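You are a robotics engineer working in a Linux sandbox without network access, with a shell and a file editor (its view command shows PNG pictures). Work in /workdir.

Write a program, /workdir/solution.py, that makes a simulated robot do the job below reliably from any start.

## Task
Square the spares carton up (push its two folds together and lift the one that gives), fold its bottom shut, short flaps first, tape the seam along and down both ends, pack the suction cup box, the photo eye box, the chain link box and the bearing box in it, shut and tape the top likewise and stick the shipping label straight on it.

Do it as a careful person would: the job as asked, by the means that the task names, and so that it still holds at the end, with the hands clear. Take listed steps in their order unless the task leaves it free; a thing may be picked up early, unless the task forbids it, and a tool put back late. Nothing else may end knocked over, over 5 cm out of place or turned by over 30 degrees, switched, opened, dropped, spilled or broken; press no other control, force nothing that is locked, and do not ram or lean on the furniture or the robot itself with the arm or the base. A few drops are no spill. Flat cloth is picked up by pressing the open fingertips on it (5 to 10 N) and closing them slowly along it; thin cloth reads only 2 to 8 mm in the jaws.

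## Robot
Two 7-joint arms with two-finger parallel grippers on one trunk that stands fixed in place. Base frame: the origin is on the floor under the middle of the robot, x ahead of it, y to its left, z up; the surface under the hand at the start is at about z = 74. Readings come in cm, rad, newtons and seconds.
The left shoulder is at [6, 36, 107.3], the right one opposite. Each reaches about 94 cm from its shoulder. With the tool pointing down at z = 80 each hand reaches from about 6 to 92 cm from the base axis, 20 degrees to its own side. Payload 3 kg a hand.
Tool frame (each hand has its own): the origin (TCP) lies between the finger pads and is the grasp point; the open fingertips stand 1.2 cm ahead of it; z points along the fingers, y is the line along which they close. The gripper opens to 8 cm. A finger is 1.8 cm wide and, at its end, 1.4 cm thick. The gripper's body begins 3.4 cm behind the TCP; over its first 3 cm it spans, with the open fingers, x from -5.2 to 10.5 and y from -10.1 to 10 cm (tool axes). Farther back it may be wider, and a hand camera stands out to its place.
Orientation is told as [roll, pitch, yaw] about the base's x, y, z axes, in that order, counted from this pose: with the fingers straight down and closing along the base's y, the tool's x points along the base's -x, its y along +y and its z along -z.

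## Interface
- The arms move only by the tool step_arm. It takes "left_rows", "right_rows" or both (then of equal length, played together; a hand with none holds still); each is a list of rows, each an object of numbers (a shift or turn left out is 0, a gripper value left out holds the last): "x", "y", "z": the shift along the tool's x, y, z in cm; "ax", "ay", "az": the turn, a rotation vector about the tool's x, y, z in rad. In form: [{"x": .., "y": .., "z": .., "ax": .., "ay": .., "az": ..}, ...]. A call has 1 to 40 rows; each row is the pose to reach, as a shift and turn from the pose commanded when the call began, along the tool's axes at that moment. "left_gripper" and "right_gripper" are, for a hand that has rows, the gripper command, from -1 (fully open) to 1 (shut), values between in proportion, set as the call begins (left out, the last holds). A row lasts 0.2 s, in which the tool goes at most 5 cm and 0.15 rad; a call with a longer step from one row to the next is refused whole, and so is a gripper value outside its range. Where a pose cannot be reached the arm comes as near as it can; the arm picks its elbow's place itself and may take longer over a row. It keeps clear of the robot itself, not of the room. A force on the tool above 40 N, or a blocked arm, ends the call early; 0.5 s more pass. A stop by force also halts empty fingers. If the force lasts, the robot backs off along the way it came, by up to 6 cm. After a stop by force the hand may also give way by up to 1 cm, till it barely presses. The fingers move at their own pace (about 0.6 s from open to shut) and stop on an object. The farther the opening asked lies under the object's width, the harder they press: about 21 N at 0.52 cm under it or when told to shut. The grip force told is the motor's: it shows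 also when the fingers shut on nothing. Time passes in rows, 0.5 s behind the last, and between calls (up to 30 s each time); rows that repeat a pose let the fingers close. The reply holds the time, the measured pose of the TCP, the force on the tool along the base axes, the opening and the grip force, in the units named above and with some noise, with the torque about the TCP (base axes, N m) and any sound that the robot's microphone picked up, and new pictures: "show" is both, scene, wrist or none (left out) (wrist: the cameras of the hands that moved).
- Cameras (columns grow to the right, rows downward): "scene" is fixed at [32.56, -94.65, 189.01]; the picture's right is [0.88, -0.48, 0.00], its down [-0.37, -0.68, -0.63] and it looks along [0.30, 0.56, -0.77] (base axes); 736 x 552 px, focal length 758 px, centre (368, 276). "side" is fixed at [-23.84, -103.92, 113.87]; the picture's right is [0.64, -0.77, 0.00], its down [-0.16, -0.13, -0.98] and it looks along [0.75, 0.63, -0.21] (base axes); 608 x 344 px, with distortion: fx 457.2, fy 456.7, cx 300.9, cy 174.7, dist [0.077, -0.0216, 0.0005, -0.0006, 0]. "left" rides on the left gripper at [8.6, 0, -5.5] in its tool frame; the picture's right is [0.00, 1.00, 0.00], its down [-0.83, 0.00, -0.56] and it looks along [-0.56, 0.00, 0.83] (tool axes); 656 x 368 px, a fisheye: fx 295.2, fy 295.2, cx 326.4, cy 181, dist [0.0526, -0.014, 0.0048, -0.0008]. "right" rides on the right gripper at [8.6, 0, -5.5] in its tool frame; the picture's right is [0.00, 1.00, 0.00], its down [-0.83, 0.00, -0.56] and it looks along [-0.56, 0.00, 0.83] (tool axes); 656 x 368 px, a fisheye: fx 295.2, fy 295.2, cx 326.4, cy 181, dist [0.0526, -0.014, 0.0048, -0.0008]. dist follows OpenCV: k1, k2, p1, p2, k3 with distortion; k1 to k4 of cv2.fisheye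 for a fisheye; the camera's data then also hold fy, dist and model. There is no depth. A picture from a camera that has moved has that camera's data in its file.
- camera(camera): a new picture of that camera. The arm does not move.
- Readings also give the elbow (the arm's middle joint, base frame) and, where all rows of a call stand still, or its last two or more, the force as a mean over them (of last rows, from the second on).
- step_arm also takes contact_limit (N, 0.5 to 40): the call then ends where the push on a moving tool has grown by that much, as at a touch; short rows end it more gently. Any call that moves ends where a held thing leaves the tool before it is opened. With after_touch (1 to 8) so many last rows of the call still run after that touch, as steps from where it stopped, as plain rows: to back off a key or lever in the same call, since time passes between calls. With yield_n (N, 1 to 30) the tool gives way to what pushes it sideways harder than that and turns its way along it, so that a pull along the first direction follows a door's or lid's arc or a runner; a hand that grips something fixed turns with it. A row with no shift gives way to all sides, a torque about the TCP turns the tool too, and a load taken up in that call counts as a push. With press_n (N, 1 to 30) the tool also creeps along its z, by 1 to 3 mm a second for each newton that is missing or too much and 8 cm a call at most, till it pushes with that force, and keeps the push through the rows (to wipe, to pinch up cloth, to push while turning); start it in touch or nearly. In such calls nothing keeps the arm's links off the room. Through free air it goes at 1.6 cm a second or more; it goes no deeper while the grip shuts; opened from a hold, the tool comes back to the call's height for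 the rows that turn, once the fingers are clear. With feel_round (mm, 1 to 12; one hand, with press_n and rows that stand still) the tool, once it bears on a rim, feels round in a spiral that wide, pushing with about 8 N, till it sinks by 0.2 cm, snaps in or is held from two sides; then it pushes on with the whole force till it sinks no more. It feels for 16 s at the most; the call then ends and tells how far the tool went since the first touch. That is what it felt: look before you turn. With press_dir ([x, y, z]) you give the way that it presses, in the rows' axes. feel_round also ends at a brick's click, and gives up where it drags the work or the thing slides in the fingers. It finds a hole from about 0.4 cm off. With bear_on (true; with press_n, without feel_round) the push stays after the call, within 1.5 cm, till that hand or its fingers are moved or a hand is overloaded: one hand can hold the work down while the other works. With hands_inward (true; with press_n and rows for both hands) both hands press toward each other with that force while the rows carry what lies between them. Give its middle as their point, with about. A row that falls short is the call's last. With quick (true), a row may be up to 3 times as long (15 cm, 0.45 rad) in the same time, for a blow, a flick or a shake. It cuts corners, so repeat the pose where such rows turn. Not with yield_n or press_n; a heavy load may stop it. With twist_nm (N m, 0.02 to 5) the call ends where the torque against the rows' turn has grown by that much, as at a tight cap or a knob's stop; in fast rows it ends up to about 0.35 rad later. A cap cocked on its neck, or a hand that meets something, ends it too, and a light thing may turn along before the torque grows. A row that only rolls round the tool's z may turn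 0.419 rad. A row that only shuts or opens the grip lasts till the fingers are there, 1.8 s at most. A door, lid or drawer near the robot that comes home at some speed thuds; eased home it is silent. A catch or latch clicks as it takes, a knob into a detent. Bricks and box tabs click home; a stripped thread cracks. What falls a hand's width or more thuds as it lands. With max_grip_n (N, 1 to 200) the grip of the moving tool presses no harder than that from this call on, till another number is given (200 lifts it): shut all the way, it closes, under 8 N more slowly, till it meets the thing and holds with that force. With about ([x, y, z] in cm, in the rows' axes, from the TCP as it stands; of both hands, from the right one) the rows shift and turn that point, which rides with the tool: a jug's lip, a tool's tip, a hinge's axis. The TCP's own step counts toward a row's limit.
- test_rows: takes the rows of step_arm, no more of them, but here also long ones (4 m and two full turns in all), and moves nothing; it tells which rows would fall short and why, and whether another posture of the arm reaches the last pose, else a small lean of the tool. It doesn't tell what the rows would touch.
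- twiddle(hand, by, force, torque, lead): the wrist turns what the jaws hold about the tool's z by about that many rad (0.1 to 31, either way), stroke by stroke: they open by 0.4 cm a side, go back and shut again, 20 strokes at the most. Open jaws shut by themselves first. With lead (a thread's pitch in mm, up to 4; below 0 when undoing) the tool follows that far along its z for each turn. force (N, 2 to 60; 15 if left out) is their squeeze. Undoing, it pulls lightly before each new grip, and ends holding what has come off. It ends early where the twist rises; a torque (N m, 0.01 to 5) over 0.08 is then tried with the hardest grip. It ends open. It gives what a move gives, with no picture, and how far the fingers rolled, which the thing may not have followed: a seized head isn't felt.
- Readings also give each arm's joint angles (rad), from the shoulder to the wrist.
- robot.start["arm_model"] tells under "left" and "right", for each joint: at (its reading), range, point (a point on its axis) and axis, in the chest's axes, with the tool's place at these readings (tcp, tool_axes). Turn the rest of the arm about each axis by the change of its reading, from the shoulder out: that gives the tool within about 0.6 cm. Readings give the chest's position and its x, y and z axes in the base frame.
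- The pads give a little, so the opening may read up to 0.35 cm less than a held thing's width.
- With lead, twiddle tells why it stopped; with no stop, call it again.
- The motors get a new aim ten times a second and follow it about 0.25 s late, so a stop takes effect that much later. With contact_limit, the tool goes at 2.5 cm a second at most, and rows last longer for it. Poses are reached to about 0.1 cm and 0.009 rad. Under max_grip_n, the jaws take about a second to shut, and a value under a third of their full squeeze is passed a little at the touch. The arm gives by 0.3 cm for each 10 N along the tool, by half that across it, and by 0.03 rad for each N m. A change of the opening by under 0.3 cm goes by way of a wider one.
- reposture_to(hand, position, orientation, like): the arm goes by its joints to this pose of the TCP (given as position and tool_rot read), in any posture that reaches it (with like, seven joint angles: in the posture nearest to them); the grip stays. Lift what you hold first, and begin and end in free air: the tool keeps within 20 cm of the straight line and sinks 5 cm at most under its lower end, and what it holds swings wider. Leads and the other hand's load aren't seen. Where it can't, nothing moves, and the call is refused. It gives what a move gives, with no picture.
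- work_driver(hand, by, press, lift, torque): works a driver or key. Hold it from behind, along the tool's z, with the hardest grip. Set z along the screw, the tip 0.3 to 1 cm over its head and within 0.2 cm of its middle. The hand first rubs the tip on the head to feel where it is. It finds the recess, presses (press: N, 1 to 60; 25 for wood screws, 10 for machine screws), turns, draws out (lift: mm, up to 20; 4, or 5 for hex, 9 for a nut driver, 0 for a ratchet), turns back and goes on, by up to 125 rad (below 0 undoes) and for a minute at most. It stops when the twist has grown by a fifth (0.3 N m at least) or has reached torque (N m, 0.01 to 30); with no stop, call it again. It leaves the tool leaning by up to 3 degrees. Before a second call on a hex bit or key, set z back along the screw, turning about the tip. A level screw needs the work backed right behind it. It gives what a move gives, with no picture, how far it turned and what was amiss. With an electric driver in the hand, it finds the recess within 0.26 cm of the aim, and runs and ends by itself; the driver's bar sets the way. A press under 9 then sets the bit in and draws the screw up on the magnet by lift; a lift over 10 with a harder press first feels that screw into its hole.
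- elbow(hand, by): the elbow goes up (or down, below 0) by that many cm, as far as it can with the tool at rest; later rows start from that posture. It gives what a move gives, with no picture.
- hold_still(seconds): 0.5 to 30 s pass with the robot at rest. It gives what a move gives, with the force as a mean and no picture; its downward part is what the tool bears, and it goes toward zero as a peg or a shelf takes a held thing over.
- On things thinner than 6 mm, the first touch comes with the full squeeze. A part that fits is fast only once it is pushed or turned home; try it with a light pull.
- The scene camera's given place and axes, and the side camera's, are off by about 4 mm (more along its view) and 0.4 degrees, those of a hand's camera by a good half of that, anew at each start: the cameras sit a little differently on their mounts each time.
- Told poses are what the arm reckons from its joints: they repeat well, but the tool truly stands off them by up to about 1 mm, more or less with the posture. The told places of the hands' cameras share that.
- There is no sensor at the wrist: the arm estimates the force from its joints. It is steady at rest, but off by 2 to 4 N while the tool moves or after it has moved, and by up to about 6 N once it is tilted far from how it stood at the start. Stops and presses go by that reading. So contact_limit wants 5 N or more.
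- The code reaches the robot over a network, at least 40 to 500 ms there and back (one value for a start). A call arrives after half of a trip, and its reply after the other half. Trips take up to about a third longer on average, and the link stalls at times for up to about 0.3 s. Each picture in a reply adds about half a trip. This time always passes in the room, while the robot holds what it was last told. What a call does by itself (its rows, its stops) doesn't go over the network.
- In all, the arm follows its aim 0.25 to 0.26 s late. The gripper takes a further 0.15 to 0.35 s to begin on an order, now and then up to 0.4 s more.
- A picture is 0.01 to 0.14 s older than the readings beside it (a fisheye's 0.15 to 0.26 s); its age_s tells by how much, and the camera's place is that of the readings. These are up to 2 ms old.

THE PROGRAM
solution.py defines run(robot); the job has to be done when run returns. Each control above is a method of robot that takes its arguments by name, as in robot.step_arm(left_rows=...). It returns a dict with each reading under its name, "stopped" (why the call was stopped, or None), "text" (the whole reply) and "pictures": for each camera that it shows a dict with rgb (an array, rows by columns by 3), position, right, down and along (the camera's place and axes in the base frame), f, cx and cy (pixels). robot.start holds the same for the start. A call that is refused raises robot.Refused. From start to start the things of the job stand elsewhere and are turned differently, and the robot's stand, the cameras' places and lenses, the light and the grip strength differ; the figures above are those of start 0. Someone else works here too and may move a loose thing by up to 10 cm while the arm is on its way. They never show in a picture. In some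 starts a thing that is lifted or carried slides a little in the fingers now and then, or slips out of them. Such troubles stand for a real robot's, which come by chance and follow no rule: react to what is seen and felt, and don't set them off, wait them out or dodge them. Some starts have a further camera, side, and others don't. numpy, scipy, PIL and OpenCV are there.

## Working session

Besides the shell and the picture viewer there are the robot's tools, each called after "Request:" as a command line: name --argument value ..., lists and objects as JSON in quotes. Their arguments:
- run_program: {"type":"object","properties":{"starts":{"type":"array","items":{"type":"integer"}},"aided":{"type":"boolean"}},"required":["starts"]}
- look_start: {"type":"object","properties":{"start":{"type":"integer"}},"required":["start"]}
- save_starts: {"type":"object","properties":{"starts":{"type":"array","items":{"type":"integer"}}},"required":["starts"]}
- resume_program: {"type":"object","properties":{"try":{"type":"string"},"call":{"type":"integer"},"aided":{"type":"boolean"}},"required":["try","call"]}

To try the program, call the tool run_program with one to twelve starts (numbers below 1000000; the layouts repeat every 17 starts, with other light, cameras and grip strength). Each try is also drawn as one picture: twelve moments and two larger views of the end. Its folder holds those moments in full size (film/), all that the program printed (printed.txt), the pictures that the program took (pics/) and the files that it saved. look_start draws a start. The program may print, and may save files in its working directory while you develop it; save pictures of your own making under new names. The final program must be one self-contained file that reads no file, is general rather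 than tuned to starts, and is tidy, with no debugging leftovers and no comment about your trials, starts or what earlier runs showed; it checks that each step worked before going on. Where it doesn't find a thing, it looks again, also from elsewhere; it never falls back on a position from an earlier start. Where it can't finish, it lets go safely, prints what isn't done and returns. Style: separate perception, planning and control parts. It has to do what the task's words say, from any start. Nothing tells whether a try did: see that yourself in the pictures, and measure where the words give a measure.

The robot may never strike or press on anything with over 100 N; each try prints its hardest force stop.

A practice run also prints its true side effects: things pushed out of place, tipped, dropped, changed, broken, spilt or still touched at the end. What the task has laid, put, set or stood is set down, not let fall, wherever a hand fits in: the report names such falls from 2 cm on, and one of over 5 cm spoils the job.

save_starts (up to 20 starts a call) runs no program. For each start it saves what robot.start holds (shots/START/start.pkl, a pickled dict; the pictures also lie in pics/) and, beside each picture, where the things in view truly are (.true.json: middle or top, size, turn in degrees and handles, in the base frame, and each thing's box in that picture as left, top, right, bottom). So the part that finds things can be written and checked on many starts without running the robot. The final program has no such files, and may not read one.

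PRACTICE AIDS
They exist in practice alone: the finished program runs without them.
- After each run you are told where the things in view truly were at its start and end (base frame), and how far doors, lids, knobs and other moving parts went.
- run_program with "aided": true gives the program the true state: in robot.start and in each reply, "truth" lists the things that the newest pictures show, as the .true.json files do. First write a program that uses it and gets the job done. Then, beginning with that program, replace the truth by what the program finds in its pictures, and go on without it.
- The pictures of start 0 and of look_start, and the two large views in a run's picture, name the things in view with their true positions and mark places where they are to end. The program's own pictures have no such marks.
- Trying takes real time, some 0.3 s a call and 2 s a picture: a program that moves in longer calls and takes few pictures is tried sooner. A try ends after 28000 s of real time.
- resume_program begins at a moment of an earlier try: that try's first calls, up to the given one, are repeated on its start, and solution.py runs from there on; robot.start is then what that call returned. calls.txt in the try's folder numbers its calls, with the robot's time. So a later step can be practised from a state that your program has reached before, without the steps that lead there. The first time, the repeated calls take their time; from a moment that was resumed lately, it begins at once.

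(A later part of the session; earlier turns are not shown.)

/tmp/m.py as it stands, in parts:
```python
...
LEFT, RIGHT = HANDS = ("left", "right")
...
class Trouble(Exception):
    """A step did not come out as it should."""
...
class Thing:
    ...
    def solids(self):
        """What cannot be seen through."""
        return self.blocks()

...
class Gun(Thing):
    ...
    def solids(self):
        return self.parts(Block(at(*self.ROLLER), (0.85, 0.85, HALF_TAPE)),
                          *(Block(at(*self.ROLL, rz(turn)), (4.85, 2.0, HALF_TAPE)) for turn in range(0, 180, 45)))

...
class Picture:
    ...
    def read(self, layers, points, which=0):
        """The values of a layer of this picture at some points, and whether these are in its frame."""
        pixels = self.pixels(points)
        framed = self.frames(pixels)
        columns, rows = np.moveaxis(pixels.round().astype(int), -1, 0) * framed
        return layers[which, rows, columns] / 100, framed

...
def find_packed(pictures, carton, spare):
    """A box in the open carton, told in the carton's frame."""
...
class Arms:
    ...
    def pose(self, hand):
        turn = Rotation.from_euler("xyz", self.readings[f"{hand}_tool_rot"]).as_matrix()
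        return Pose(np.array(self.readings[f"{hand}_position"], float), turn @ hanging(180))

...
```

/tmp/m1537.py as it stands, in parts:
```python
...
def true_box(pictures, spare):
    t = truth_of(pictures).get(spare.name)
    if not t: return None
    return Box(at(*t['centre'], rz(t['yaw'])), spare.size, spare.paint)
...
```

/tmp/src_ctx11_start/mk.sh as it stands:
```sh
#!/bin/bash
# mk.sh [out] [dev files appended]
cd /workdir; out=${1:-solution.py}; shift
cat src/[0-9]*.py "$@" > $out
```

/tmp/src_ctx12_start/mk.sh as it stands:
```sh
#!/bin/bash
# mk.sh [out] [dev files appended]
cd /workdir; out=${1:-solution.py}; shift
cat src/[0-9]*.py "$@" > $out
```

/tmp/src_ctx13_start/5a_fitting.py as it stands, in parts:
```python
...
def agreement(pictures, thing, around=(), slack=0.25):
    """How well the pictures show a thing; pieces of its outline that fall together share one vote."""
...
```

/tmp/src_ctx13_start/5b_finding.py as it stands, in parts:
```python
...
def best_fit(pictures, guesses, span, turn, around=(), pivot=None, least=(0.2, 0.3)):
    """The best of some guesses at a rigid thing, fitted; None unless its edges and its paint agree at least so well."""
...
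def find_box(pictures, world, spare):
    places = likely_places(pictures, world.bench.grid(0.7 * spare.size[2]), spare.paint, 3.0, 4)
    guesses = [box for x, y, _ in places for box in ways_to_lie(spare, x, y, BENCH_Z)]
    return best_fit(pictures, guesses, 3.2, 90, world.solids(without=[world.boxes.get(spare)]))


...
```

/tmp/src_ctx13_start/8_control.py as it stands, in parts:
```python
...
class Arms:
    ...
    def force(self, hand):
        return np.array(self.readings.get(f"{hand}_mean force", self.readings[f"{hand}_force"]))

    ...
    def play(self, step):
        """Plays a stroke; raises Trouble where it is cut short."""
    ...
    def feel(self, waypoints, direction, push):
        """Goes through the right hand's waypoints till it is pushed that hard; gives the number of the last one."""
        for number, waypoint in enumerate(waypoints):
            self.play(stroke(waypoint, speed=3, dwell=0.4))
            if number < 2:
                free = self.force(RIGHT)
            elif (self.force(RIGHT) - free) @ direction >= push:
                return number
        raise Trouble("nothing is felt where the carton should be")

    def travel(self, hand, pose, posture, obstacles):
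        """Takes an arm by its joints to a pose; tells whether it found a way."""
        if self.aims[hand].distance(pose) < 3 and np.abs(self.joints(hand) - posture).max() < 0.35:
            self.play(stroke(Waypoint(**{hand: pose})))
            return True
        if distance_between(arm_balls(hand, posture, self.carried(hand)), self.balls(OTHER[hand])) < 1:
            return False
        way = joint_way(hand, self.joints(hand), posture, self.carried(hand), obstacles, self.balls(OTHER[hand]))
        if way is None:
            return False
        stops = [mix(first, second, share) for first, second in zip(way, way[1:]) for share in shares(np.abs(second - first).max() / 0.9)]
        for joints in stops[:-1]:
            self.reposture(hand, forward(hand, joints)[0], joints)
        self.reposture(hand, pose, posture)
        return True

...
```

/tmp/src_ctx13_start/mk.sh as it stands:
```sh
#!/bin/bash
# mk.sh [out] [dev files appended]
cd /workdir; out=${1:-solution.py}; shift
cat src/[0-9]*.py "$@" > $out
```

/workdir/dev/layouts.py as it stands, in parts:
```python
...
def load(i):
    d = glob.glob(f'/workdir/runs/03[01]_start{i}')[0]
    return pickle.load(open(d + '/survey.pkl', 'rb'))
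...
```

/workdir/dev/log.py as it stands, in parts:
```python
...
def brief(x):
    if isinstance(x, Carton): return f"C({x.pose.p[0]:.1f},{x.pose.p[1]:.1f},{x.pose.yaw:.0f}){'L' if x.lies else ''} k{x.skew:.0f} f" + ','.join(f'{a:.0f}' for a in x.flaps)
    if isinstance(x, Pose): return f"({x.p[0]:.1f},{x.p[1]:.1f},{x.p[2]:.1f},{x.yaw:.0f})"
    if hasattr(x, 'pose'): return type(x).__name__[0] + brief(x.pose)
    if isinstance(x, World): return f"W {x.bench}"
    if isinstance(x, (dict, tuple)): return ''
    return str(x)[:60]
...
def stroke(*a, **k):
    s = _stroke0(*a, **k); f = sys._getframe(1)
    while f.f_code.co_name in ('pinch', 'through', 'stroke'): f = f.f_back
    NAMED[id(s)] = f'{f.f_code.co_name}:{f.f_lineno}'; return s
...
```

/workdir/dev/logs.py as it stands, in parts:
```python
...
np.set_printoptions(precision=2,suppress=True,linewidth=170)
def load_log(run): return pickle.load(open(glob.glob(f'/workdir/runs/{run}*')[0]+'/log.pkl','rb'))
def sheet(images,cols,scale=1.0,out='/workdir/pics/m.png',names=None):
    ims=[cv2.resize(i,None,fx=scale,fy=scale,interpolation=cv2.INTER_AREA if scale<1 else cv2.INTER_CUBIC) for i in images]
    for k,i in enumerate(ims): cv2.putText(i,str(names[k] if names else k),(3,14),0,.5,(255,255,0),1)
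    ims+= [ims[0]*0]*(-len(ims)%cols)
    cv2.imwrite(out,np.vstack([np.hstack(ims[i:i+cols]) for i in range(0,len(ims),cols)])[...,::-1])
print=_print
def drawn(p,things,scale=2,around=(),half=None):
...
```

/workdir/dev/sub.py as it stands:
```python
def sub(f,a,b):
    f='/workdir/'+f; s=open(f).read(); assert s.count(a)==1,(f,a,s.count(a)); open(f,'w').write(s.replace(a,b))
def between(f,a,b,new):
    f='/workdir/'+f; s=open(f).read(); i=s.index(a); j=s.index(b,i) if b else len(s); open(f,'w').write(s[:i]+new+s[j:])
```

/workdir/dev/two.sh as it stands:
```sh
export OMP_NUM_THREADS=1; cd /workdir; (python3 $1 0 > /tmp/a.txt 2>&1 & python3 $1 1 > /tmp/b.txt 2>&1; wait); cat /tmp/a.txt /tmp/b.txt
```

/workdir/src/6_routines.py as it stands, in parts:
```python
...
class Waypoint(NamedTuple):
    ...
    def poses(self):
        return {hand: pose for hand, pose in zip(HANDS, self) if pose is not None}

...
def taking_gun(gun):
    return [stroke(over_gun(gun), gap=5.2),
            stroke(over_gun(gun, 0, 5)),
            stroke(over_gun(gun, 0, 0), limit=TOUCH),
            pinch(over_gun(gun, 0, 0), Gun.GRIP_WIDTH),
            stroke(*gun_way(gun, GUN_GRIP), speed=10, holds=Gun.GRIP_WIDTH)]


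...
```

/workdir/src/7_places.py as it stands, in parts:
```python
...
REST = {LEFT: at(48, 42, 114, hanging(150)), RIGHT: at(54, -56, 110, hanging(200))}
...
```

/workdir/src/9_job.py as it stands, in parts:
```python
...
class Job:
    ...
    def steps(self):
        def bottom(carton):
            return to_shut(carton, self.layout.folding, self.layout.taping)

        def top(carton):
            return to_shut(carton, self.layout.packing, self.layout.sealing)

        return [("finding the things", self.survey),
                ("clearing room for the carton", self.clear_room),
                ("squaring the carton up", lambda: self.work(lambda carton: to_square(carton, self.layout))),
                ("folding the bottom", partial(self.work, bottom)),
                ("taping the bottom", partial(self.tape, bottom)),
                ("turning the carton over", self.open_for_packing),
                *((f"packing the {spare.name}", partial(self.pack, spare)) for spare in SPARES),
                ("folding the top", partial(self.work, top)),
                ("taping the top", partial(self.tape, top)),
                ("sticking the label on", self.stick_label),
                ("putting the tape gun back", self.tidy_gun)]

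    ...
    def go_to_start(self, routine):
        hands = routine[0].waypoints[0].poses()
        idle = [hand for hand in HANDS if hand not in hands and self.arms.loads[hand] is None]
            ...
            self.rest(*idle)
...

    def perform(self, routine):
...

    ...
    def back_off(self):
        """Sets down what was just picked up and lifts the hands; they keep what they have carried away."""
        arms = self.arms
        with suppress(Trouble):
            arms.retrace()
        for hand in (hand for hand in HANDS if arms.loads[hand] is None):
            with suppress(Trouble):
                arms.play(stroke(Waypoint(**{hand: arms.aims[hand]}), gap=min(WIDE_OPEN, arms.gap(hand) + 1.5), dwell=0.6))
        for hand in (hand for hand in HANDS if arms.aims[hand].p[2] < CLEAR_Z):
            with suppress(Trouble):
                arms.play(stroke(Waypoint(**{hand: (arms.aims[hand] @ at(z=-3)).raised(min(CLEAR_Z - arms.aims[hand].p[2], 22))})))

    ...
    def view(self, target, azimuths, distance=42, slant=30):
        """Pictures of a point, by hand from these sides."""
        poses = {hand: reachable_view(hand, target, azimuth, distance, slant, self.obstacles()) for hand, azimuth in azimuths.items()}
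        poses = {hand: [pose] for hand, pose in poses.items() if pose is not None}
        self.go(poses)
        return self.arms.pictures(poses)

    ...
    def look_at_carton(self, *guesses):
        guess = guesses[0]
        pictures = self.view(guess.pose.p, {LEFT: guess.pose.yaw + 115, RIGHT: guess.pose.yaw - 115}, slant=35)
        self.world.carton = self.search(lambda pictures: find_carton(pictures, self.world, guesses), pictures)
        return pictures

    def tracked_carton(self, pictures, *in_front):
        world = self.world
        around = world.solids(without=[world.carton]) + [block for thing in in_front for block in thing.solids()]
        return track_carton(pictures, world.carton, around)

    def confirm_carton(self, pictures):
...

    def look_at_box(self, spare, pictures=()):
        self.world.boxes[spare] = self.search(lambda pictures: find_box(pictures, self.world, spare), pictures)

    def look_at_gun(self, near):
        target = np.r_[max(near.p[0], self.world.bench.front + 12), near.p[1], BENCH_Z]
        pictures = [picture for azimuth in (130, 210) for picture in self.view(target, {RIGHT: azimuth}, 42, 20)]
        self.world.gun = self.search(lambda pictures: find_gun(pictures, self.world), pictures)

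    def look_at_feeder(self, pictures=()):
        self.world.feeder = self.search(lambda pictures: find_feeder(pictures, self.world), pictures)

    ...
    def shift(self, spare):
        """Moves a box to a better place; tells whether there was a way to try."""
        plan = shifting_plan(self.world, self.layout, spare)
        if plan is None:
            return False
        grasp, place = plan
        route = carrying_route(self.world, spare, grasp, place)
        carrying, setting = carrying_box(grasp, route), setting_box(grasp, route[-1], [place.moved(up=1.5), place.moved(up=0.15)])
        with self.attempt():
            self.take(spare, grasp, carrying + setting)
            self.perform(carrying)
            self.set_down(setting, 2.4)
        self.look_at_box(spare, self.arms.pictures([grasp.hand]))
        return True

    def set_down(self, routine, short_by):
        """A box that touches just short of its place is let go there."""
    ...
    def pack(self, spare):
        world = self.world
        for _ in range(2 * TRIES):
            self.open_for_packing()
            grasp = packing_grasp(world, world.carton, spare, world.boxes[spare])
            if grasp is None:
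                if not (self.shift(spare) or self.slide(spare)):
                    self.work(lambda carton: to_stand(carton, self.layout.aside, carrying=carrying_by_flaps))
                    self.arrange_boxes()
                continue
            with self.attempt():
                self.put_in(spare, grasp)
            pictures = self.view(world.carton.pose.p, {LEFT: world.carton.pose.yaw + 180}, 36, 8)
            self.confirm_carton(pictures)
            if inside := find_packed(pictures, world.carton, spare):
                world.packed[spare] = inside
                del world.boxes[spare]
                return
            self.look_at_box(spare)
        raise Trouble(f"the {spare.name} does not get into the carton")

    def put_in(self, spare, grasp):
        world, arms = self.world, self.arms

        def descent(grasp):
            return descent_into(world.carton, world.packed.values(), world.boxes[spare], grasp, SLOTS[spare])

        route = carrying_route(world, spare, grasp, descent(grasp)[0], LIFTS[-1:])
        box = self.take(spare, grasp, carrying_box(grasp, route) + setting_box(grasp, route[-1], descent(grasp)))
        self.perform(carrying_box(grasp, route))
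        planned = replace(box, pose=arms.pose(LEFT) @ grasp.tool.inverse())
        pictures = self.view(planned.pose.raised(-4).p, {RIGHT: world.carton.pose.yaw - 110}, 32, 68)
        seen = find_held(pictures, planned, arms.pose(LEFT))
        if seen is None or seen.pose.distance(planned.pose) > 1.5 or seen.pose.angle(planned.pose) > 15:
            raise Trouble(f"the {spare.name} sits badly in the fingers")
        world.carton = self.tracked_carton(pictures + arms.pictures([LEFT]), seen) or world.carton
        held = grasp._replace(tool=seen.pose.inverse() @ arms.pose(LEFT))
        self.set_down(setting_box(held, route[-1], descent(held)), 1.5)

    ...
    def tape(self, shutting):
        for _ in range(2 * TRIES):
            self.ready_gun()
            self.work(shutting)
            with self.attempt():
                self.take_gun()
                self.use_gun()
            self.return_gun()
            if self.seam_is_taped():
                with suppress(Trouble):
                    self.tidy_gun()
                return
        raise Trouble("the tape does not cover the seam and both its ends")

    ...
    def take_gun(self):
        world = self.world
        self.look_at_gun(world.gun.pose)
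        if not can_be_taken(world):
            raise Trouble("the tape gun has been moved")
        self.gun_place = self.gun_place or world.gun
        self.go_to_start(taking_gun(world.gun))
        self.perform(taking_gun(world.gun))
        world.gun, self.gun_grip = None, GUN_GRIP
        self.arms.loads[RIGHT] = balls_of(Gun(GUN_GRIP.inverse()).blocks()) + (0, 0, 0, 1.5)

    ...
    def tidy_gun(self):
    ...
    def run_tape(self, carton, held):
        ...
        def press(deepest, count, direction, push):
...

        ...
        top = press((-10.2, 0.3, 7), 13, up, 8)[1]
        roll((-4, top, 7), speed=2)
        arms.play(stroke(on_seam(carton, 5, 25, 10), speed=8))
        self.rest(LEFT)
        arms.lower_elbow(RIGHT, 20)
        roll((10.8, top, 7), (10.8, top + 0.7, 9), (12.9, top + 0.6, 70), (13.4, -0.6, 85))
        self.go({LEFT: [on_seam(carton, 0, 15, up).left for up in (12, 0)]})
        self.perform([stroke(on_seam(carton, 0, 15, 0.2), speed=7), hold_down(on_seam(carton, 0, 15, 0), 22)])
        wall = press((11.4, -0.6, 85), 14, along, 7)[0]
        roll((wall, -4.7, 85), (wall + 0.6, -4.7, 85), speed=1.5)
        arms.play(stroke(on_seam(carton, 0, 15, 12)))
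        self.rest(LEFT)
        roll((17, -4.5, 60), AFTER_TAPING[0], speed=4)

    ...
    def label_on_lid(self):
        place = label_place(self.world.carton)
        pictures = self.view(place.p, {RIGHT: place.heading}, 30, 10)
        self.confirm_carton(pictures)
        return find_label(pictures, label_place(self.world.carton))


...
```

```bash
cd /workdir; for d in runs/059* runs/057*; do grep -h " felt " $d/lines.txt | awk 'NR%3==0' | sed -E 's/.*felt//' | cut -c1-90; done | head -34; cat src/5a_fitting.py; cat > /tmp/t4.py <<'EOF'
exec(open('/workdir/dev/logs.py').read())
ims=[]
for run,sp,idx in (('059_start84',SUCTION_CUPS,(0,)),('059_start80',PHOTO_EYE,(1,3))):
    E=[(a,o) for s,n,a,k,o in load_log(run) if n=='find_box' and a[2]==sp]
    for i in idx:
        a,o=E[i]; t=true_box(a[0],sp); ar=a[1].solids(without=[a[1].boxes.get(sp)])
        print(run,i,len(a[0]),agreement(a[0],t,ar),o and agreement(a[0],o,ar)); ims.append(drawn(a[0][0],[t,o],2,ar,half=220))
        pickle.dump(a,open(f'/tmp/fb_{run[-2:]}_{i}.pkl','wb'))
sheet(ims,3)
EOF
python3 /tmp/t4.py
```

```text
 10 -0.5 0.9 0.4 0.9 0.2 0.4 1.3 5.0 6.1 6.5 8.8
 11 2.6 -0.0 1.1 0.4 0.6 1.2 0.7 1.8 4.4 5.0 5.3 8.7
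 10 -1.1 -0.9 -0.4 -0.2 -0.3 0.4 -0.1 3.4 4.0 5.3 8.4
 10 -1.2 -0.0 -0.5 -0.2 -0.4 0.1 1.7 3.2 5.7 6.9 8.0
 9 0.4 1.1 0.1 0.4 -0.6 0.9 3.2 5.4 7.7 8.2
 8 1.0 0.1 -0.1 1.0 1.5 1.6 4.3 5.2 7.6
 10 2.2 3.0 3.3 2.8 3.2 3.3 3.9 6.0 8.0 9.3 11.7
 11 3.2 3.5 3.4 3.1 2.9 2.8 3.0 3.8 6.9 8.1 10.5 12.0
 10 -0.2 -0.6 -0.9 -0.5 0.2 -0.0 1.1 4.2 6.0 6.0 7.6
 11 -1.1 -0.9 -0.9 -1.5 -1.9 -1.8 -1.9 0.5 1.5 3.7 5.2 6.2
 9 0.4 0.3 0.1 -0.3 -0.5 -0.7 -0.2 1.4 4.8 7.8
 13 2.9 3.1 2.5 2.2 1.4 1.1 0.8 0.9 1.5 1.5 2.2 5.1 6.5 8.3
 8 -6.0 -4.9 -5.0 -5.0 -5.0 -4.7 -3.3 1.1 4.8
 12 2.8 2.4 2.3 2.0 2.6 1.8 0.2 1.6 3.8 5.5 7.9 9.4 10.7
 11 3.9 4.6 4.7 4.4 2.8 3.5 4.2 5.6 8.6 9.3 11.5 12.7
 8 0.4 0.3 1.3 0.9 1.2 0.9 2.9 6.4 7.8
 9 0.8 -0.2 0.2 1.0 0.2 0.9 3.0 4.9 6.7 7.6
 6 -0.6 -0.5 0.6 2.7 1.3 3.1 6.9
 9 0.6 0.8 1.1 1.6 1.5 2.3 4.6 6.4 7.4 10.6
 10 0.9 1.9 2.5 2.8 2.4 3.1 2.8 4.3 7.1 8.1 9.6
 8 -1.9 -0.7 -0.5 -0.7 0.7 1.5 2.9 5.6 7.2
 9 -0.5 1.2 0.9 0.7 0.4 1.9 4.4 5.9 8.0 9.9
 9 -3.1 -3.2 -2.3 -2.4 -3.1 -2.6 -1.8 0.1 3.4 4.5
 12 -2.9 -2.5 -2.6 -3.3 -3.1 -2.6 -2.6 -2.7 -0.7 1.3 2.6 4.0 6.0
 9 3.2 4.2 3.6 3.8 3.8 4.6 7.0 8.5 10.6 11.7
 11 4.7 4.9 3.5 4.1 3.5 4.5 5.9 7.2 9.4 11.3 11.8 13.9
 8 -0.2 -0.1 -0.3 -0.6 -0.3 0.8 4.6 6.8 9.2
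 8 -1.3 -0.0 0.7 1.7 2.2 4.4 5.6 6.7 7.8
 9 -1.8 -1.9 -1.8 -1.6 -0.7 -0.4 -0.1 2.3 4.6 5.8
 9 -2.4 -1.9 -1.7 -1.6 -1.6 -1.4 -0.0 2.8 3.9 5.9
 6 -0.2 -0.4 -0.2 0.5 2.0 4.6 7.2
 9 0.7 1.5 2.1 2.1 3.0 2.8 2.9 4.7 6.5 8.6


# ================================== perception: fitting a thing's model to edges

class Sighting(NamedTuple):
    """Those pieces of an outline that a picture should show."""
    picture: Picture
    which: np.ndarray
    points: np.ndarray
    pixels: np.ndarray
    normals: np.ndarray
    directions: np.ndarray

    def nearness(self, slack, shifts=np.zeros(3)):
        """How well each piece, shifted so, is met by an edge within that many cm."""
        picture = self.picture
        size = slack * picture.focal[0] / np.median(norm(self.points - picture.pose.p))
        layers = picture.nearness(2 ** max(0, round(np.log2(size))))
        near, framed = picture.read(layers, self.points + shifts[..., None, :], self.directions)
        return (near - 0.1) * framed

    def pull(self, reach):
        """The pixels on the edges near the pieces, and their weights."""
        offsets = np.linspace(-2.5, 2.5, 41) * reach
        columns, rows = (self.pixels[:, None] + offsets[:, None] * self.normals[:, None]).transpose(2, 0, 1)
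        edges = map_coordinates(self.picture.edges, np.broadcast_arrays(self.directions[:, None], rows, columns), float, order=1) / 100
        weights = edges * np.exp(-(offsets / reach) ** 2 / 2) + 1e-6
        return self.pixels + self.normals * (weights ** 2 @ offsets / (weights ** 2).sum(1))[:, None], np.sqrt(weights.max(1))


def sightings(pictures, pieces, solids):
    points, found = pieces.mean(1), []
    for picture in pictures:
        starts, ends = picture.pixels(pieces).transpose(1, 0, 2)
        pixels, normals = picture.pixels(points), unit(ends - starts)[:, ::-1] * (1, -1)
        directions = np.round(np.arctan2(normals[:, 1], normals[:, 0]) / np.pi * DIRECTIONS).astype(int) % DIRECTIONS
        which = np.flatnonzero(picture.shows(points, solids) & (norm(ends - starts) > 1.5))
        if len(which):
            found.append(Sighting(picture, which, points[which], pixels[which], normals[which], directions[which]))
    return found


def outline_in(pictures, thing, around):
    return sightings(pictures, thing.outline(), [*thing.solids(), *around])


def paint_in(pictures, paintwork, solids, shifts=np.zeros((1, 3))):
    """For each shift, how well those points of some paintwork that should show have their paint."""
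    found = [np.zeros((len(shifts), 0))]
    for picture, (paint, points) in itertools.product(pictures, paintwork.items()):
        tint, framed = picture.read(picture.tint(paint), points[picture.shows(points, solids)] + shifts[:, None])
        found.append(np.where(framed, tint, np.nan))
    return np.hstack(found)


class Agreement(NamedTuple):
    total: float
    edges: float    # means, from 0 to 1
    paint: float


def agreement(pictures, thing, around=(), slack=0.25):
    """How well the pictures show a thing; pieces of its outline that fall together share one vote."""
    votes, weights = [np.zeros(8)], [np.ones(8)]
    for seen in outline_in(pictures, thing, around):
        spots = cKDTree(np.c_[seen.pixels, 4 * cos(seen.directions * 360 / DIRECTIONS), 4 * sin(seen.directions * 360 / DIRECTIONS)])
        votes.append(seen.nearness(slack))
        weights.append(1 / spots.query_ball_point(spots.data, 4.5, return_length=True))
    votes, weights = np.concatenate(votes), np.concatenate(weights)
    tints = paint_in(pictures, thing.paintwork(), [*thing.solids(), *around])
    return Agreement(votes @ weights + (tints - 0.3).sum(), votes @ weights / weights.sum(), tints.sum() / (tints.size + 4))


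def searched(pictures, thing, span, turn, step, around=(), pivot=None):
    """The thing shifted and turned, in steps, to where it agrees best with the pictures."""
    pivot = pivot or at(*thing.pose.p)
    line = np.arange(-round(span / step), round(span / step) + 1) * step
    shifts = np.array([(x, y, 0) for x in line for y in line if np.hypot(x, y) <= span + step / 2])
    radius = norm(pivot.to_local(thing.outline().mean(1))[:, :2]).mean()
    best, best_score = thing, -np.inf
    for angle in np.linspace(-turn, turn, 1 + 2 * int(np.ceil(np.radians(turn) * radius / step))):
        turned, moves = thing.slid(pivot, turn=angle), shifts @ pivot.R.T
        scores = np.nansum(paint_in(pictures, turned.paintwork(), [*turned.solids(), *around], moves) - 0.3, 1) - 0.01 * norm(shifts)
        scores += sum(seen.nearness(0.6 * step, moves).sum(1) for seen in outline_in(pictures, turned, around))
        if scores.max() > best_score:
            best, best_score = thing.slid(pivot, *shifts[scores.argmax(), :2], angle), scores.max()
    return best


def best_change(scene, spreads, around=(), reaches=(4, 3, 2, 1.5, 1.2, 1.2)):
    """The change, of about these sizes, with which scene(change) gives pictures and a thing that agree."""
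    change = np.zeros(len(spreads))
    for reach in reaches:
        pictures, thing = scene(change)
        pulls = [(pictures.index(seen.picture), seen, *seen.pull(reach)) for seen in outline_in(pictures, thing, around)]

        def misses(change):
            pictures, thing = scene(change)
            points = thing.outline().mean(1)
            return np.concatenate([change / spreads] + [
                weights * ((pictures[number].pixels(points[seen.which]) - goals) * seen.normals).sum(1)
                for number, seen, goals, weights in pulls])

        change = least_squares(misses, change, x_scale=spreads, loss="soft_l1", max_nfev=3).x
    return change


def refined(pictures, vary, spreads, around=()):
    return vary(*best_change(lambda change: (pictures, vary(*change)), spreads, around))
059_start84 0 1 Agreement(total=np.float64(42.43166666666666), edges=np.float64(0.35574175824175824), paint=np.float64(0.8779411764705882)) Agreement(total=np.float64(15.014999999999999), edges=np.float64(0.2696858638743455), paint=np.float64(0.5179166666666667))
059_start80 1 1 Agreement(total=np.float64(17.94), edges=np.float64(0.337037037037037), paint=np.float64(0.254375)) None
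059_start80 3 1 Agreement(total=np.float64(23.188333333333336), edges=np.float64(0.3504261363636364), paint=np.float64(0.33972222222222226)) None
```

View /workdir/pics/m.png

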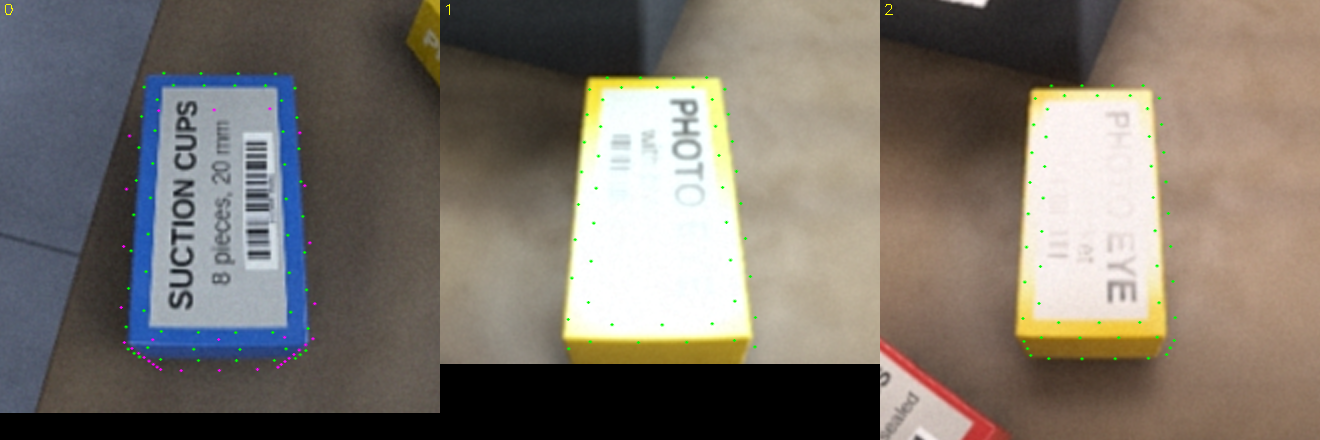

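```bash
cd /workdir; python3 - <<'EOF'
exec(open('/workdir/dev/sub.py').read())
J='src/9_job.py'
sub('src/5b_finding.py','''    return best_fit(pictures, guesses, 3.2, 90, world.solids(without=[world.boxes.get(spare)]))''','''    expected = [world.boxes[spare]] if spare in world.boxes else []
    return best_fit(pictures, guesses + expected, 3.2, 90, world.solids(without=expected))''')
sub(J,'''            self.set_down(setting, 2.4)
''','''            self.set_down(setting, 2.4)
            self.world.boxes[spare] = place
''')
between('src/8_control.py','        for number, waypoint in enumerate(waypoints):','    def travel','''        pushes = []
        for waypoint in waypoints:
            self.play(stroke(waypoint, speed=3, dwell=0.4))
            pushes.append(self.force(RIGHT) @ direction)
            if len(pushes) > 2 and pushes[-1] - pushes[1] >= push:
                break
        if pushes[-1] - min(pushes) < 0.7 * push:
            raise Trouble("nothing is felt where the carton should be")
        return len(pushes) - 1

''')
sub(J,'press((11.4, -0.6, 85), 14, along, 7)','press((11.1, -0.6, 85), 16, along, 7)')
sub(J,'''                with suppress(Trouble):
                    self.tidy_gun()
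                return
''','''                self.tidy_gun()
                return
''')
sub(J,'''                ("sticking the label on", self.stick_label),
                ("putting the tape gun back", self.tidy_gun)]''','''                ("sticking the label on", self.stick_label)]''')
EOF
cat > /tmp/t4.py <<'EOF'
exec(open('/workdir/dev/logs.py').read())
for n in sorted(glob.glob('/tmp/fb_*.pkl')):
    a=pickle.load(open(n,'rb')); print(brief(find_box(*a)),brief(true_box(a[0],a[2])))
EOF
python3 /tmp/t4.py; cat src/4_camera.py; sed -n '90,200p' dev/log.py | cut -c1-200 | grep -n -i -A8 "feel"
```

```text
None B(77.9,6.5,75.5,-180)
B(77.9,6.8,75.5,-0) B(77.9,6.5,75.5,-180)
B(63.6,6.5,75.8,-79) B(63.6,6.4,75.8,101)


# ======================================================== perception: pictures

DIRECTIONS = 12


def edge_filter(angle):
    rows, columns = np.mgrid[-6:7, -6:7]
    across, along = columns * cos(angle) + rows * sin(angle), rows * cos(angle) - columns * sin(angle)
    kernel = across * np.exp(-across ** 2 / 1.6 - along ** 2 / 16)
    return 2 * kernel / np.abs(kernel).sum()


class Picture:
    """A hand camera's fisheye picture; the camera's x points right, its y down and its z ahead."""

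    def __init__(self, data, hand, mounting, gap, other_arm):
        self.hand, self.rgb, self.gap, self.other_arm = hand, np.asarray(data["rgb"], np.uint8), gap, other_arm
        axes = np.column_stack([data["right"], data["down"], data["along"]])
        self.told = Pose(np.array(data["position"], float), Rotation.from_matrix(axes).as_matrix())
        self.pose = self.told @ mounting
        self.focal, self.centre = np.array([data["f"], data["fy"]]), np.array([data["cx"], data["cy"]])
        self.bend = [*data["dist"][::-1], 1.0]

    def pixels(self, points):
        local = self.pose.to_local(points)
        off_axis = np.arctan2(norm(local[..., :2]), local[..., 2]).clip(max=1.45)[..., None]
        return self.centre + self.focal * unit(local[..., :2]) * off_axis * np.polyval(self.bend, off_axis ** 2)

    def local_rays(self, pixels):
        flat = (pixels - self.centre) / self.focal
        off_axis = bent = norm(flat)[..., None]
        for _ in range(8):
            off_axis = bent / np.polyval(self.bend, off_axis ** 2)
        return np.concatenate([unit(flat) * np.sin(off_axis), np.cos(off_axis)], -1)

    def on_level(self, pixels, height):
        rays = self.local_rays(pixels) @ self.pose.R.T
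        return self.pose.p + rays * ((height - self.pose.p[2]) / np.minimum(rays[..., 2:], -0.02))

    def frames(self, pixels):
        """Whether pixels lie inside the lens's circle and beside the hand's own fingers."""
        flat = (pixels - self.centre) / self.focal
        past_finger, down = np.abs(flat[..., 0]) - 0.044 * self.gap, flat[..., 1]
        on_hand = (down > 0.5) | (down > 0.23) & (past_finger > -0.03) & (past_finger < 0.9 * down)
        return (norm(flat) < 1.09) & ~on_hand & ((pixels > 3) & (pixels < np.subtract(self.rgb.shape[1::-1], 4))).all(-1)

    def shows(self, points, blocks):
        """Whether points are in the picture and not behind one of the blocks or the other arm."""
        seen, eye = self.frames(self.pixels(points)), self.pose.p
        for block in blocks:
            seen[seen] = ~block.crossed(eye, points[seen])
        rays, balls = points[seen] - eye, self.other_arm[:, :3] - eye
        along = np.clip(unit(rays) @ balls.T, 0, None)
        near = norm(balls) ** 2 - along ** 2 < self.other_arm[:, 3].clip(1.2, 5.0) ** 2
        seen[seen] = ~(near & (along < norm(rays)[:, None])).any(1)
        return seen

    def read(self, layers, points, which=0):
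        """The values of a layer of this picture at some points, and whether these are in its frame."""
        pixels = self.pixels(points)
        framed = self.frames(pixels)
        columns, rows = np.moveaxis(pixels.round().astype(int), -1, 0) * framed
        return layers[which, rows, columns] / 100, framed

    @lru_cache(maxsize=16)
    def tint(self, paint):
        """From 0 to 100, how well each pixel fits a paint."""
        hue, saturation, value = cv2.split(cv2.cvtColor(cv2.GaussianBlur(self.rgb.astype(np.float32), (0, 0), 0.8), cv2.COLOR_RGB2HSV))
        tint = 100
        for level, (low, high), blur in zip((wrapped(hue - 100) + 100, saturation, value / np.median(value[:260, 100:-100])), paint, (6, 0.08, 0.15)):
            tint = tint * np.clip(0.5 + np.minimum(level - low, high - level) / blur, 0, 1)
        return tint[None].astype(np.uint8)

    @cached_property
    def edges(self):
        """For each direction, from 0 to 100 how clearly an edge runs through each pixel."""
        detail = np.log(self.rgb.astype(np.float32) + 16)
        detail -= cv2.GaussianBlur(detail, (0, 0), 5)
        angles = np.arange(DIRECTIONS) * 180 / DIRECTIONS
        steps = np.array([np.sqrt((cv2.filter2D(detail, -1, edge_filter(angle)) ** 2).mean(-1)) for angle in angles])
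        faint = 0.025 + 2.5 * np.median(steps[:, 40:240:3, 100:-100:3])
        rows, columns = np.indices(self.rgb.shape[:2], np.float32)
        clear = np.maximum(steps - np.roll(steps, DIRECTIONS // 2, 0), 0) * (steps > 0.7 * steps.max(0))
        for step, kept, angle in zip(steps, clear, angles):
            x, y = float(cos(angle)), float(sin(angle))
            for side in (-1, 1):
                kept *= step >= cv2.remap(step, columns + side * x, rows + side * y, cv2.INTER_LINEAR)
        return (100 * clear ** 3 / (clear ** 3 + faint ** 3)).astype(np.uint8)

    def remounted(self, mounting):
        other = copy(self)
        other.pose, other.edges = self.told @ mounting, self.edges
        return other

    @lru_cache(maxsize=24)
    def nearness(self, slack):
        """Like edges, but within so many pixels, and less what is found all around anyway."""
        disc = cv2.getStructuringElement(cv2.MORPH_ELLIPSE, (2 * slack + 1,) * 2)
        wide = [cv2.GaussianBlur(cv2.dilate(edges, disc), (0, 0), slack / 2) for edges in self.edges]
        return np.array([near - 0.7 * cv2.blur(near, (25 + 4 * slack,) * 2) for near in wide], np.int8)
12:_feel = Arms.feel
13:def _lfeel(self, *a):
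14-    F, play = [], self.play
15-    def recorded(step): play(step); F.append(self.force(RIGHT) @ a[1])
16-    self.play = recorded
17:    try: return _feel(self, *a)
18-    finally: del self.play; print(f'  [{ROBOT.clock:.0f}] felt', len(F) - 1, ' '.join(f'{f:.1f}' for f in F))
19:Arms.feel = _lfeel
20-_pictures = Arms.pictures
21-def _lpictures(self, hands):
22-    out = _pictures(self, hands); LOG.append((STEP, 'pictures', (light(out),), dict(aims=dict(self.aims), gaps={h: self.gap(h) for h in HANDS}), None)); return out
23-Arms.pictures = _lpictures
24-def dev_job(robot):
25-    global ROBOT, STEP, JOB
26-    _register(); STEP = 0
27-    for n in list(globals()):
```

```bash
cd /workdir; cat > /tmp/t5.py <<'EOF'
exec(open('/workdir/dev/logs.py').read())
out=[]
for d in sorted(glob.glob('/workdir/runs/05[5679]_*'))[int(sys.argv[1])::2]:
    try: L=pickle.load(open(d+'/log.pkl','rb'))
    except Exception as e: continue
    for s,n,a,k,o in L:
        if o is None: continue
        if n=='find_packed': g=agreement(a[0],replace(o,pose=a[1].pose@o.pose),a[1].solids()); n+=a[2].name[:2]
        elif n=='find_held': g=agreement(a[0],o); n+=type(o).__name__
        elif n=='find_label': g=agreement(a[0],o)
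        elif n=='find_box': g=agreement(a[0],o,a[1].solids(without=[a[1].boxes.get(a[2])])); n+=a[2].name[:2]
        elif n=='find_gun': g=agreement(a[0],o,a[1].solids(without=[a[1].gun]))
        elif n=='find_feeder': g=agreement(a[0],o,a[1].solids(without=[a[1].feeder]))
        elif n=='find_carton': g=agreement(a[0],o,a[1].solids(without=[a[1].carton]))
        elif n=='track_carton': g=agreement(a[0],o,a[2])
        else: continue
        out.append((n,d[-11:].replace('_start','.'),s,g.edges,g.paint))
        for p in a[0]: p.__dict__.pop('edges',0)
pickle.dump(out,open(f'/tmp/agree{sys.argv[1]}.pkl','wb'))
EOF
time bash dev/two.sh /tmp/t5.py; python3 - <<'EOF'
import pickle,numpy as np
o=sum((pickle.load(open(f'/tmp/agree{i}.pkl','rb')) for i in (0,1)),[])
for n in sorted({x[0] for x in o}):
    r=[x for x in o if x[0]==n]
    print(n,len(r),*(f'| med {np.median([x[k] for x in r]):.2f} low '+' '.join(f'{x[k]:.2f}({x[1]}s{x[2]})' for x in sorted(r,key=lambda x:x[k])[:2]) for k in (3,4)[:1+('carton' not in n)]))
EOF
```

```text
Still running in the background as job /tmp/bash_jobs.1000/90a02015a097 (pid 2987).
```

```bash
cat /tmp/bash_jobs.1000/90a02015a097/stdout
```

```text
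find_boxbe 93 | med 0.37 low 0.28(056.41s1) 0.31(056.41s1) | med 0.81 low 0.34(057.42s1) 0.38(056.42s1)
find_boxch 98 | med 0.37 low 0.33(057.37s8) 0.33(056.49s1) | med 0.87 low 0.35(056.39s1) 0.39(057.39s1)
find_boxph 79 | med 0.39 low 0.22(057.42s7) 0.34(056.48s1) | med 0.81 low 0.35(055.46s1) 0.36(057.42s7)
find_boxsu 105 | med 0.37 low 0.26(059.84s1) 0.27(059.84s1) | med 0.88 low 0.52(059.84s1) 0.58(059.84s1)
find_carton 457 | med 0.43 low 0.31(057.50s2) 0.31(057.50s2)
find_feeder 48 | med 0.45 low 0.38(056.44s12) 0.40(056.39s12) | med 0.92 low 0.62(055.43s12) 0.65(057.37s12)
find_gun 153 | med 0.48 low 0.38(056.42s4) 0.42(056.42s4) | med 0.75 low 0.58(059.36s4) 0.59(059.84s4)
find_heldBox 106 | med 0.45 low 0.31(056.48s7) 0.34(057.50s7) | med 0.63 low 0.51(056.39s8) 0.52(056.36s7)
find_heldGun 56 | med 0.44 low 0.41(056.37s4) 0.42(056.37s4) | med 0.60 low 0.46(059.36s11) 0.46(056.36s11)
find_heldLabel 15 | med 0.43 low 0.41(057.42s12) 0.42(057.51s12) | med 0.88 low 0.84(059.36s12) 0.87(057.51s12)
find_label 43 | med 0.39 low 0.37(055.46s12) 0.37(056.44s12) | med 0.88 low 0.88(055.46s12) 0.88(055.46s12)
find_packedbe 25 | med 0.35 low 0.31(057.50s9) 0.32(055.45s9) | med 0.71 low 0.44(059.77s9) 0.54(056.36s9)
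find_packedch 26 | med 0.39 low 0.37(055.46s8) 0.37(055.47s8) | med 0.83 low 0.78(059.80s8) 0.83(055.46s8)
find_packedph 26 | med 0.38 low 0.37(059.82s7) 0.37(056.48s7) | med 0.89 low 0.80(059.80s7) 0.82(057.36s7)
find_packedsu 27 | med 0.37 low 0.34(059.82s6) 0.35(056.41s6) | med 0.77 low 0.65(057.39s6) 0.65(056.37s6)
track_carton 746 | med 0.42 low 0.28(056.39s12) 0.30(057.50s2)
```

```bash
cd /workdir; python3 - <<'EOF'
exec(open('/workdir/dev/sub.py').read())
J='src/9_job.py'
sub(J,'''            pictures = self.view(world.carton.pose.p, {LEFT: world.carton.pose.yaw + 180}, 36, 8)
            self.confirm_carton(pictures)
            if inside := find_packed(pictures, world.carton, spare):
''','''            if inside := self.look_into_carton(spare):
''')
sub(J,'''    def look_at_box(self, spare''','''    def look_into_carton(self, spare):
        """The box as it lies in the carton, or None."""
        world, pictures = self.world, []
        for hand, side, slant in ((LEFT, 180, 8), (RIGHT, -90, 20)):
            pictures += self.view(world.carton.pose.p, {hand: world.carton.pose.yaw + side}, 36, slant)
            self.confirm_carton(pictures)
            if inside := find_packed(pictures, world.carton, spare):
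                return inside
        return None

    def look_at_box(self, spare''')
sub(J,'''        self.gun_place = self.gun_place or world.gun
        self.go_to_start(taking_gun(world.gun))
        self.perform(taking_gun(world.gun))
''','''        *gripping, lifting = routine = taking_gun(world.gun)
        self.go_to_start(routine)
        self.perform(gripping)
        self.gun_place = self.gun_place or world.gun
        self.arms.play(lifting)
''')
sub(J,'''        poses = {hand: [pose] for hand, pose in poses.items() if pose is not None}
''','''        poses = {hand: [pose or REST[hand]] for hand, pose in poses.items()}
''')
EOF
src/mk.sh /tmp/clean.py; python3 -m pyflakes /tmp/clean.py 2>&1 | head; python3 - <<'EOF'
import ast,re,collections
s=open('/tmp/clean.py').read(); t=ast.parse(s); words=collections.Counter(re.findall(r'\w+',s))
names=[n.name for n in ast.walk(t) if isinstance(n,(ast.FunctionDef,ast.ClassDef))]+[x.id for n in ast.walk(t) if isinstance(n,ast.Assign) for g in n.targets for x in ast.walk(g) if isinstance(x,ast.Name)]+[a.asname or a.name for n in ast.walk(t) if isinstance(n,(ast.Import,ast.ImportFrom)) for a in n.names]
print([n for n in names if words[n]<2]); L=s.split('\n'); print(len(L),max(map(len,L)),sum(len(l)>120 for l in L),sum(len(l)>140 for l in L))
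for f in ast.walk(t):
    if isinstance(f,ast.FunctionDef):
        used={x.id for x in ast.walk(f) if isinstance(x,ast.Name) and isinstance(x.ctx,ast.Load)}
        un=[a.arg for a in f.args.args if a.arg not in used and a.arg!='self']+[x.id for x in ast.walk(f) if isinstance(x,ast.Name) and isinstance(x.ctx,ast.Store) and x.id not in used and x.id!='_']
        if un: print(f.name,un)
EOF
```

```text
python3.13: No module named pyflakes
['run', '__matmul__', 'on_level']
2696 150 81 5
edges ['kept', 'kept']
```

```bash
cd /workdir; python3 - <<'EOF'
exec(open('/workdir/dev/sub.py').read())
between('src/4_camera.py','    def local_rays','    def frames','')
EOF
grep -n "local_rays\|on_level" src/*.py dev/log.py dev/truth.py dev/logs.py; export OMP_NUM_THREADS=1; python3 dev/dry.py 3 2>&1 | tail -2; python3 dev/mkx.py
```

```text
    !! roll:2599 m0.12(rq7) err0.0 dq0.14 apart9.4 links12.6
DONE clock 1290 calls 800 pics 106 real 64 cpu 65 MB 106
```

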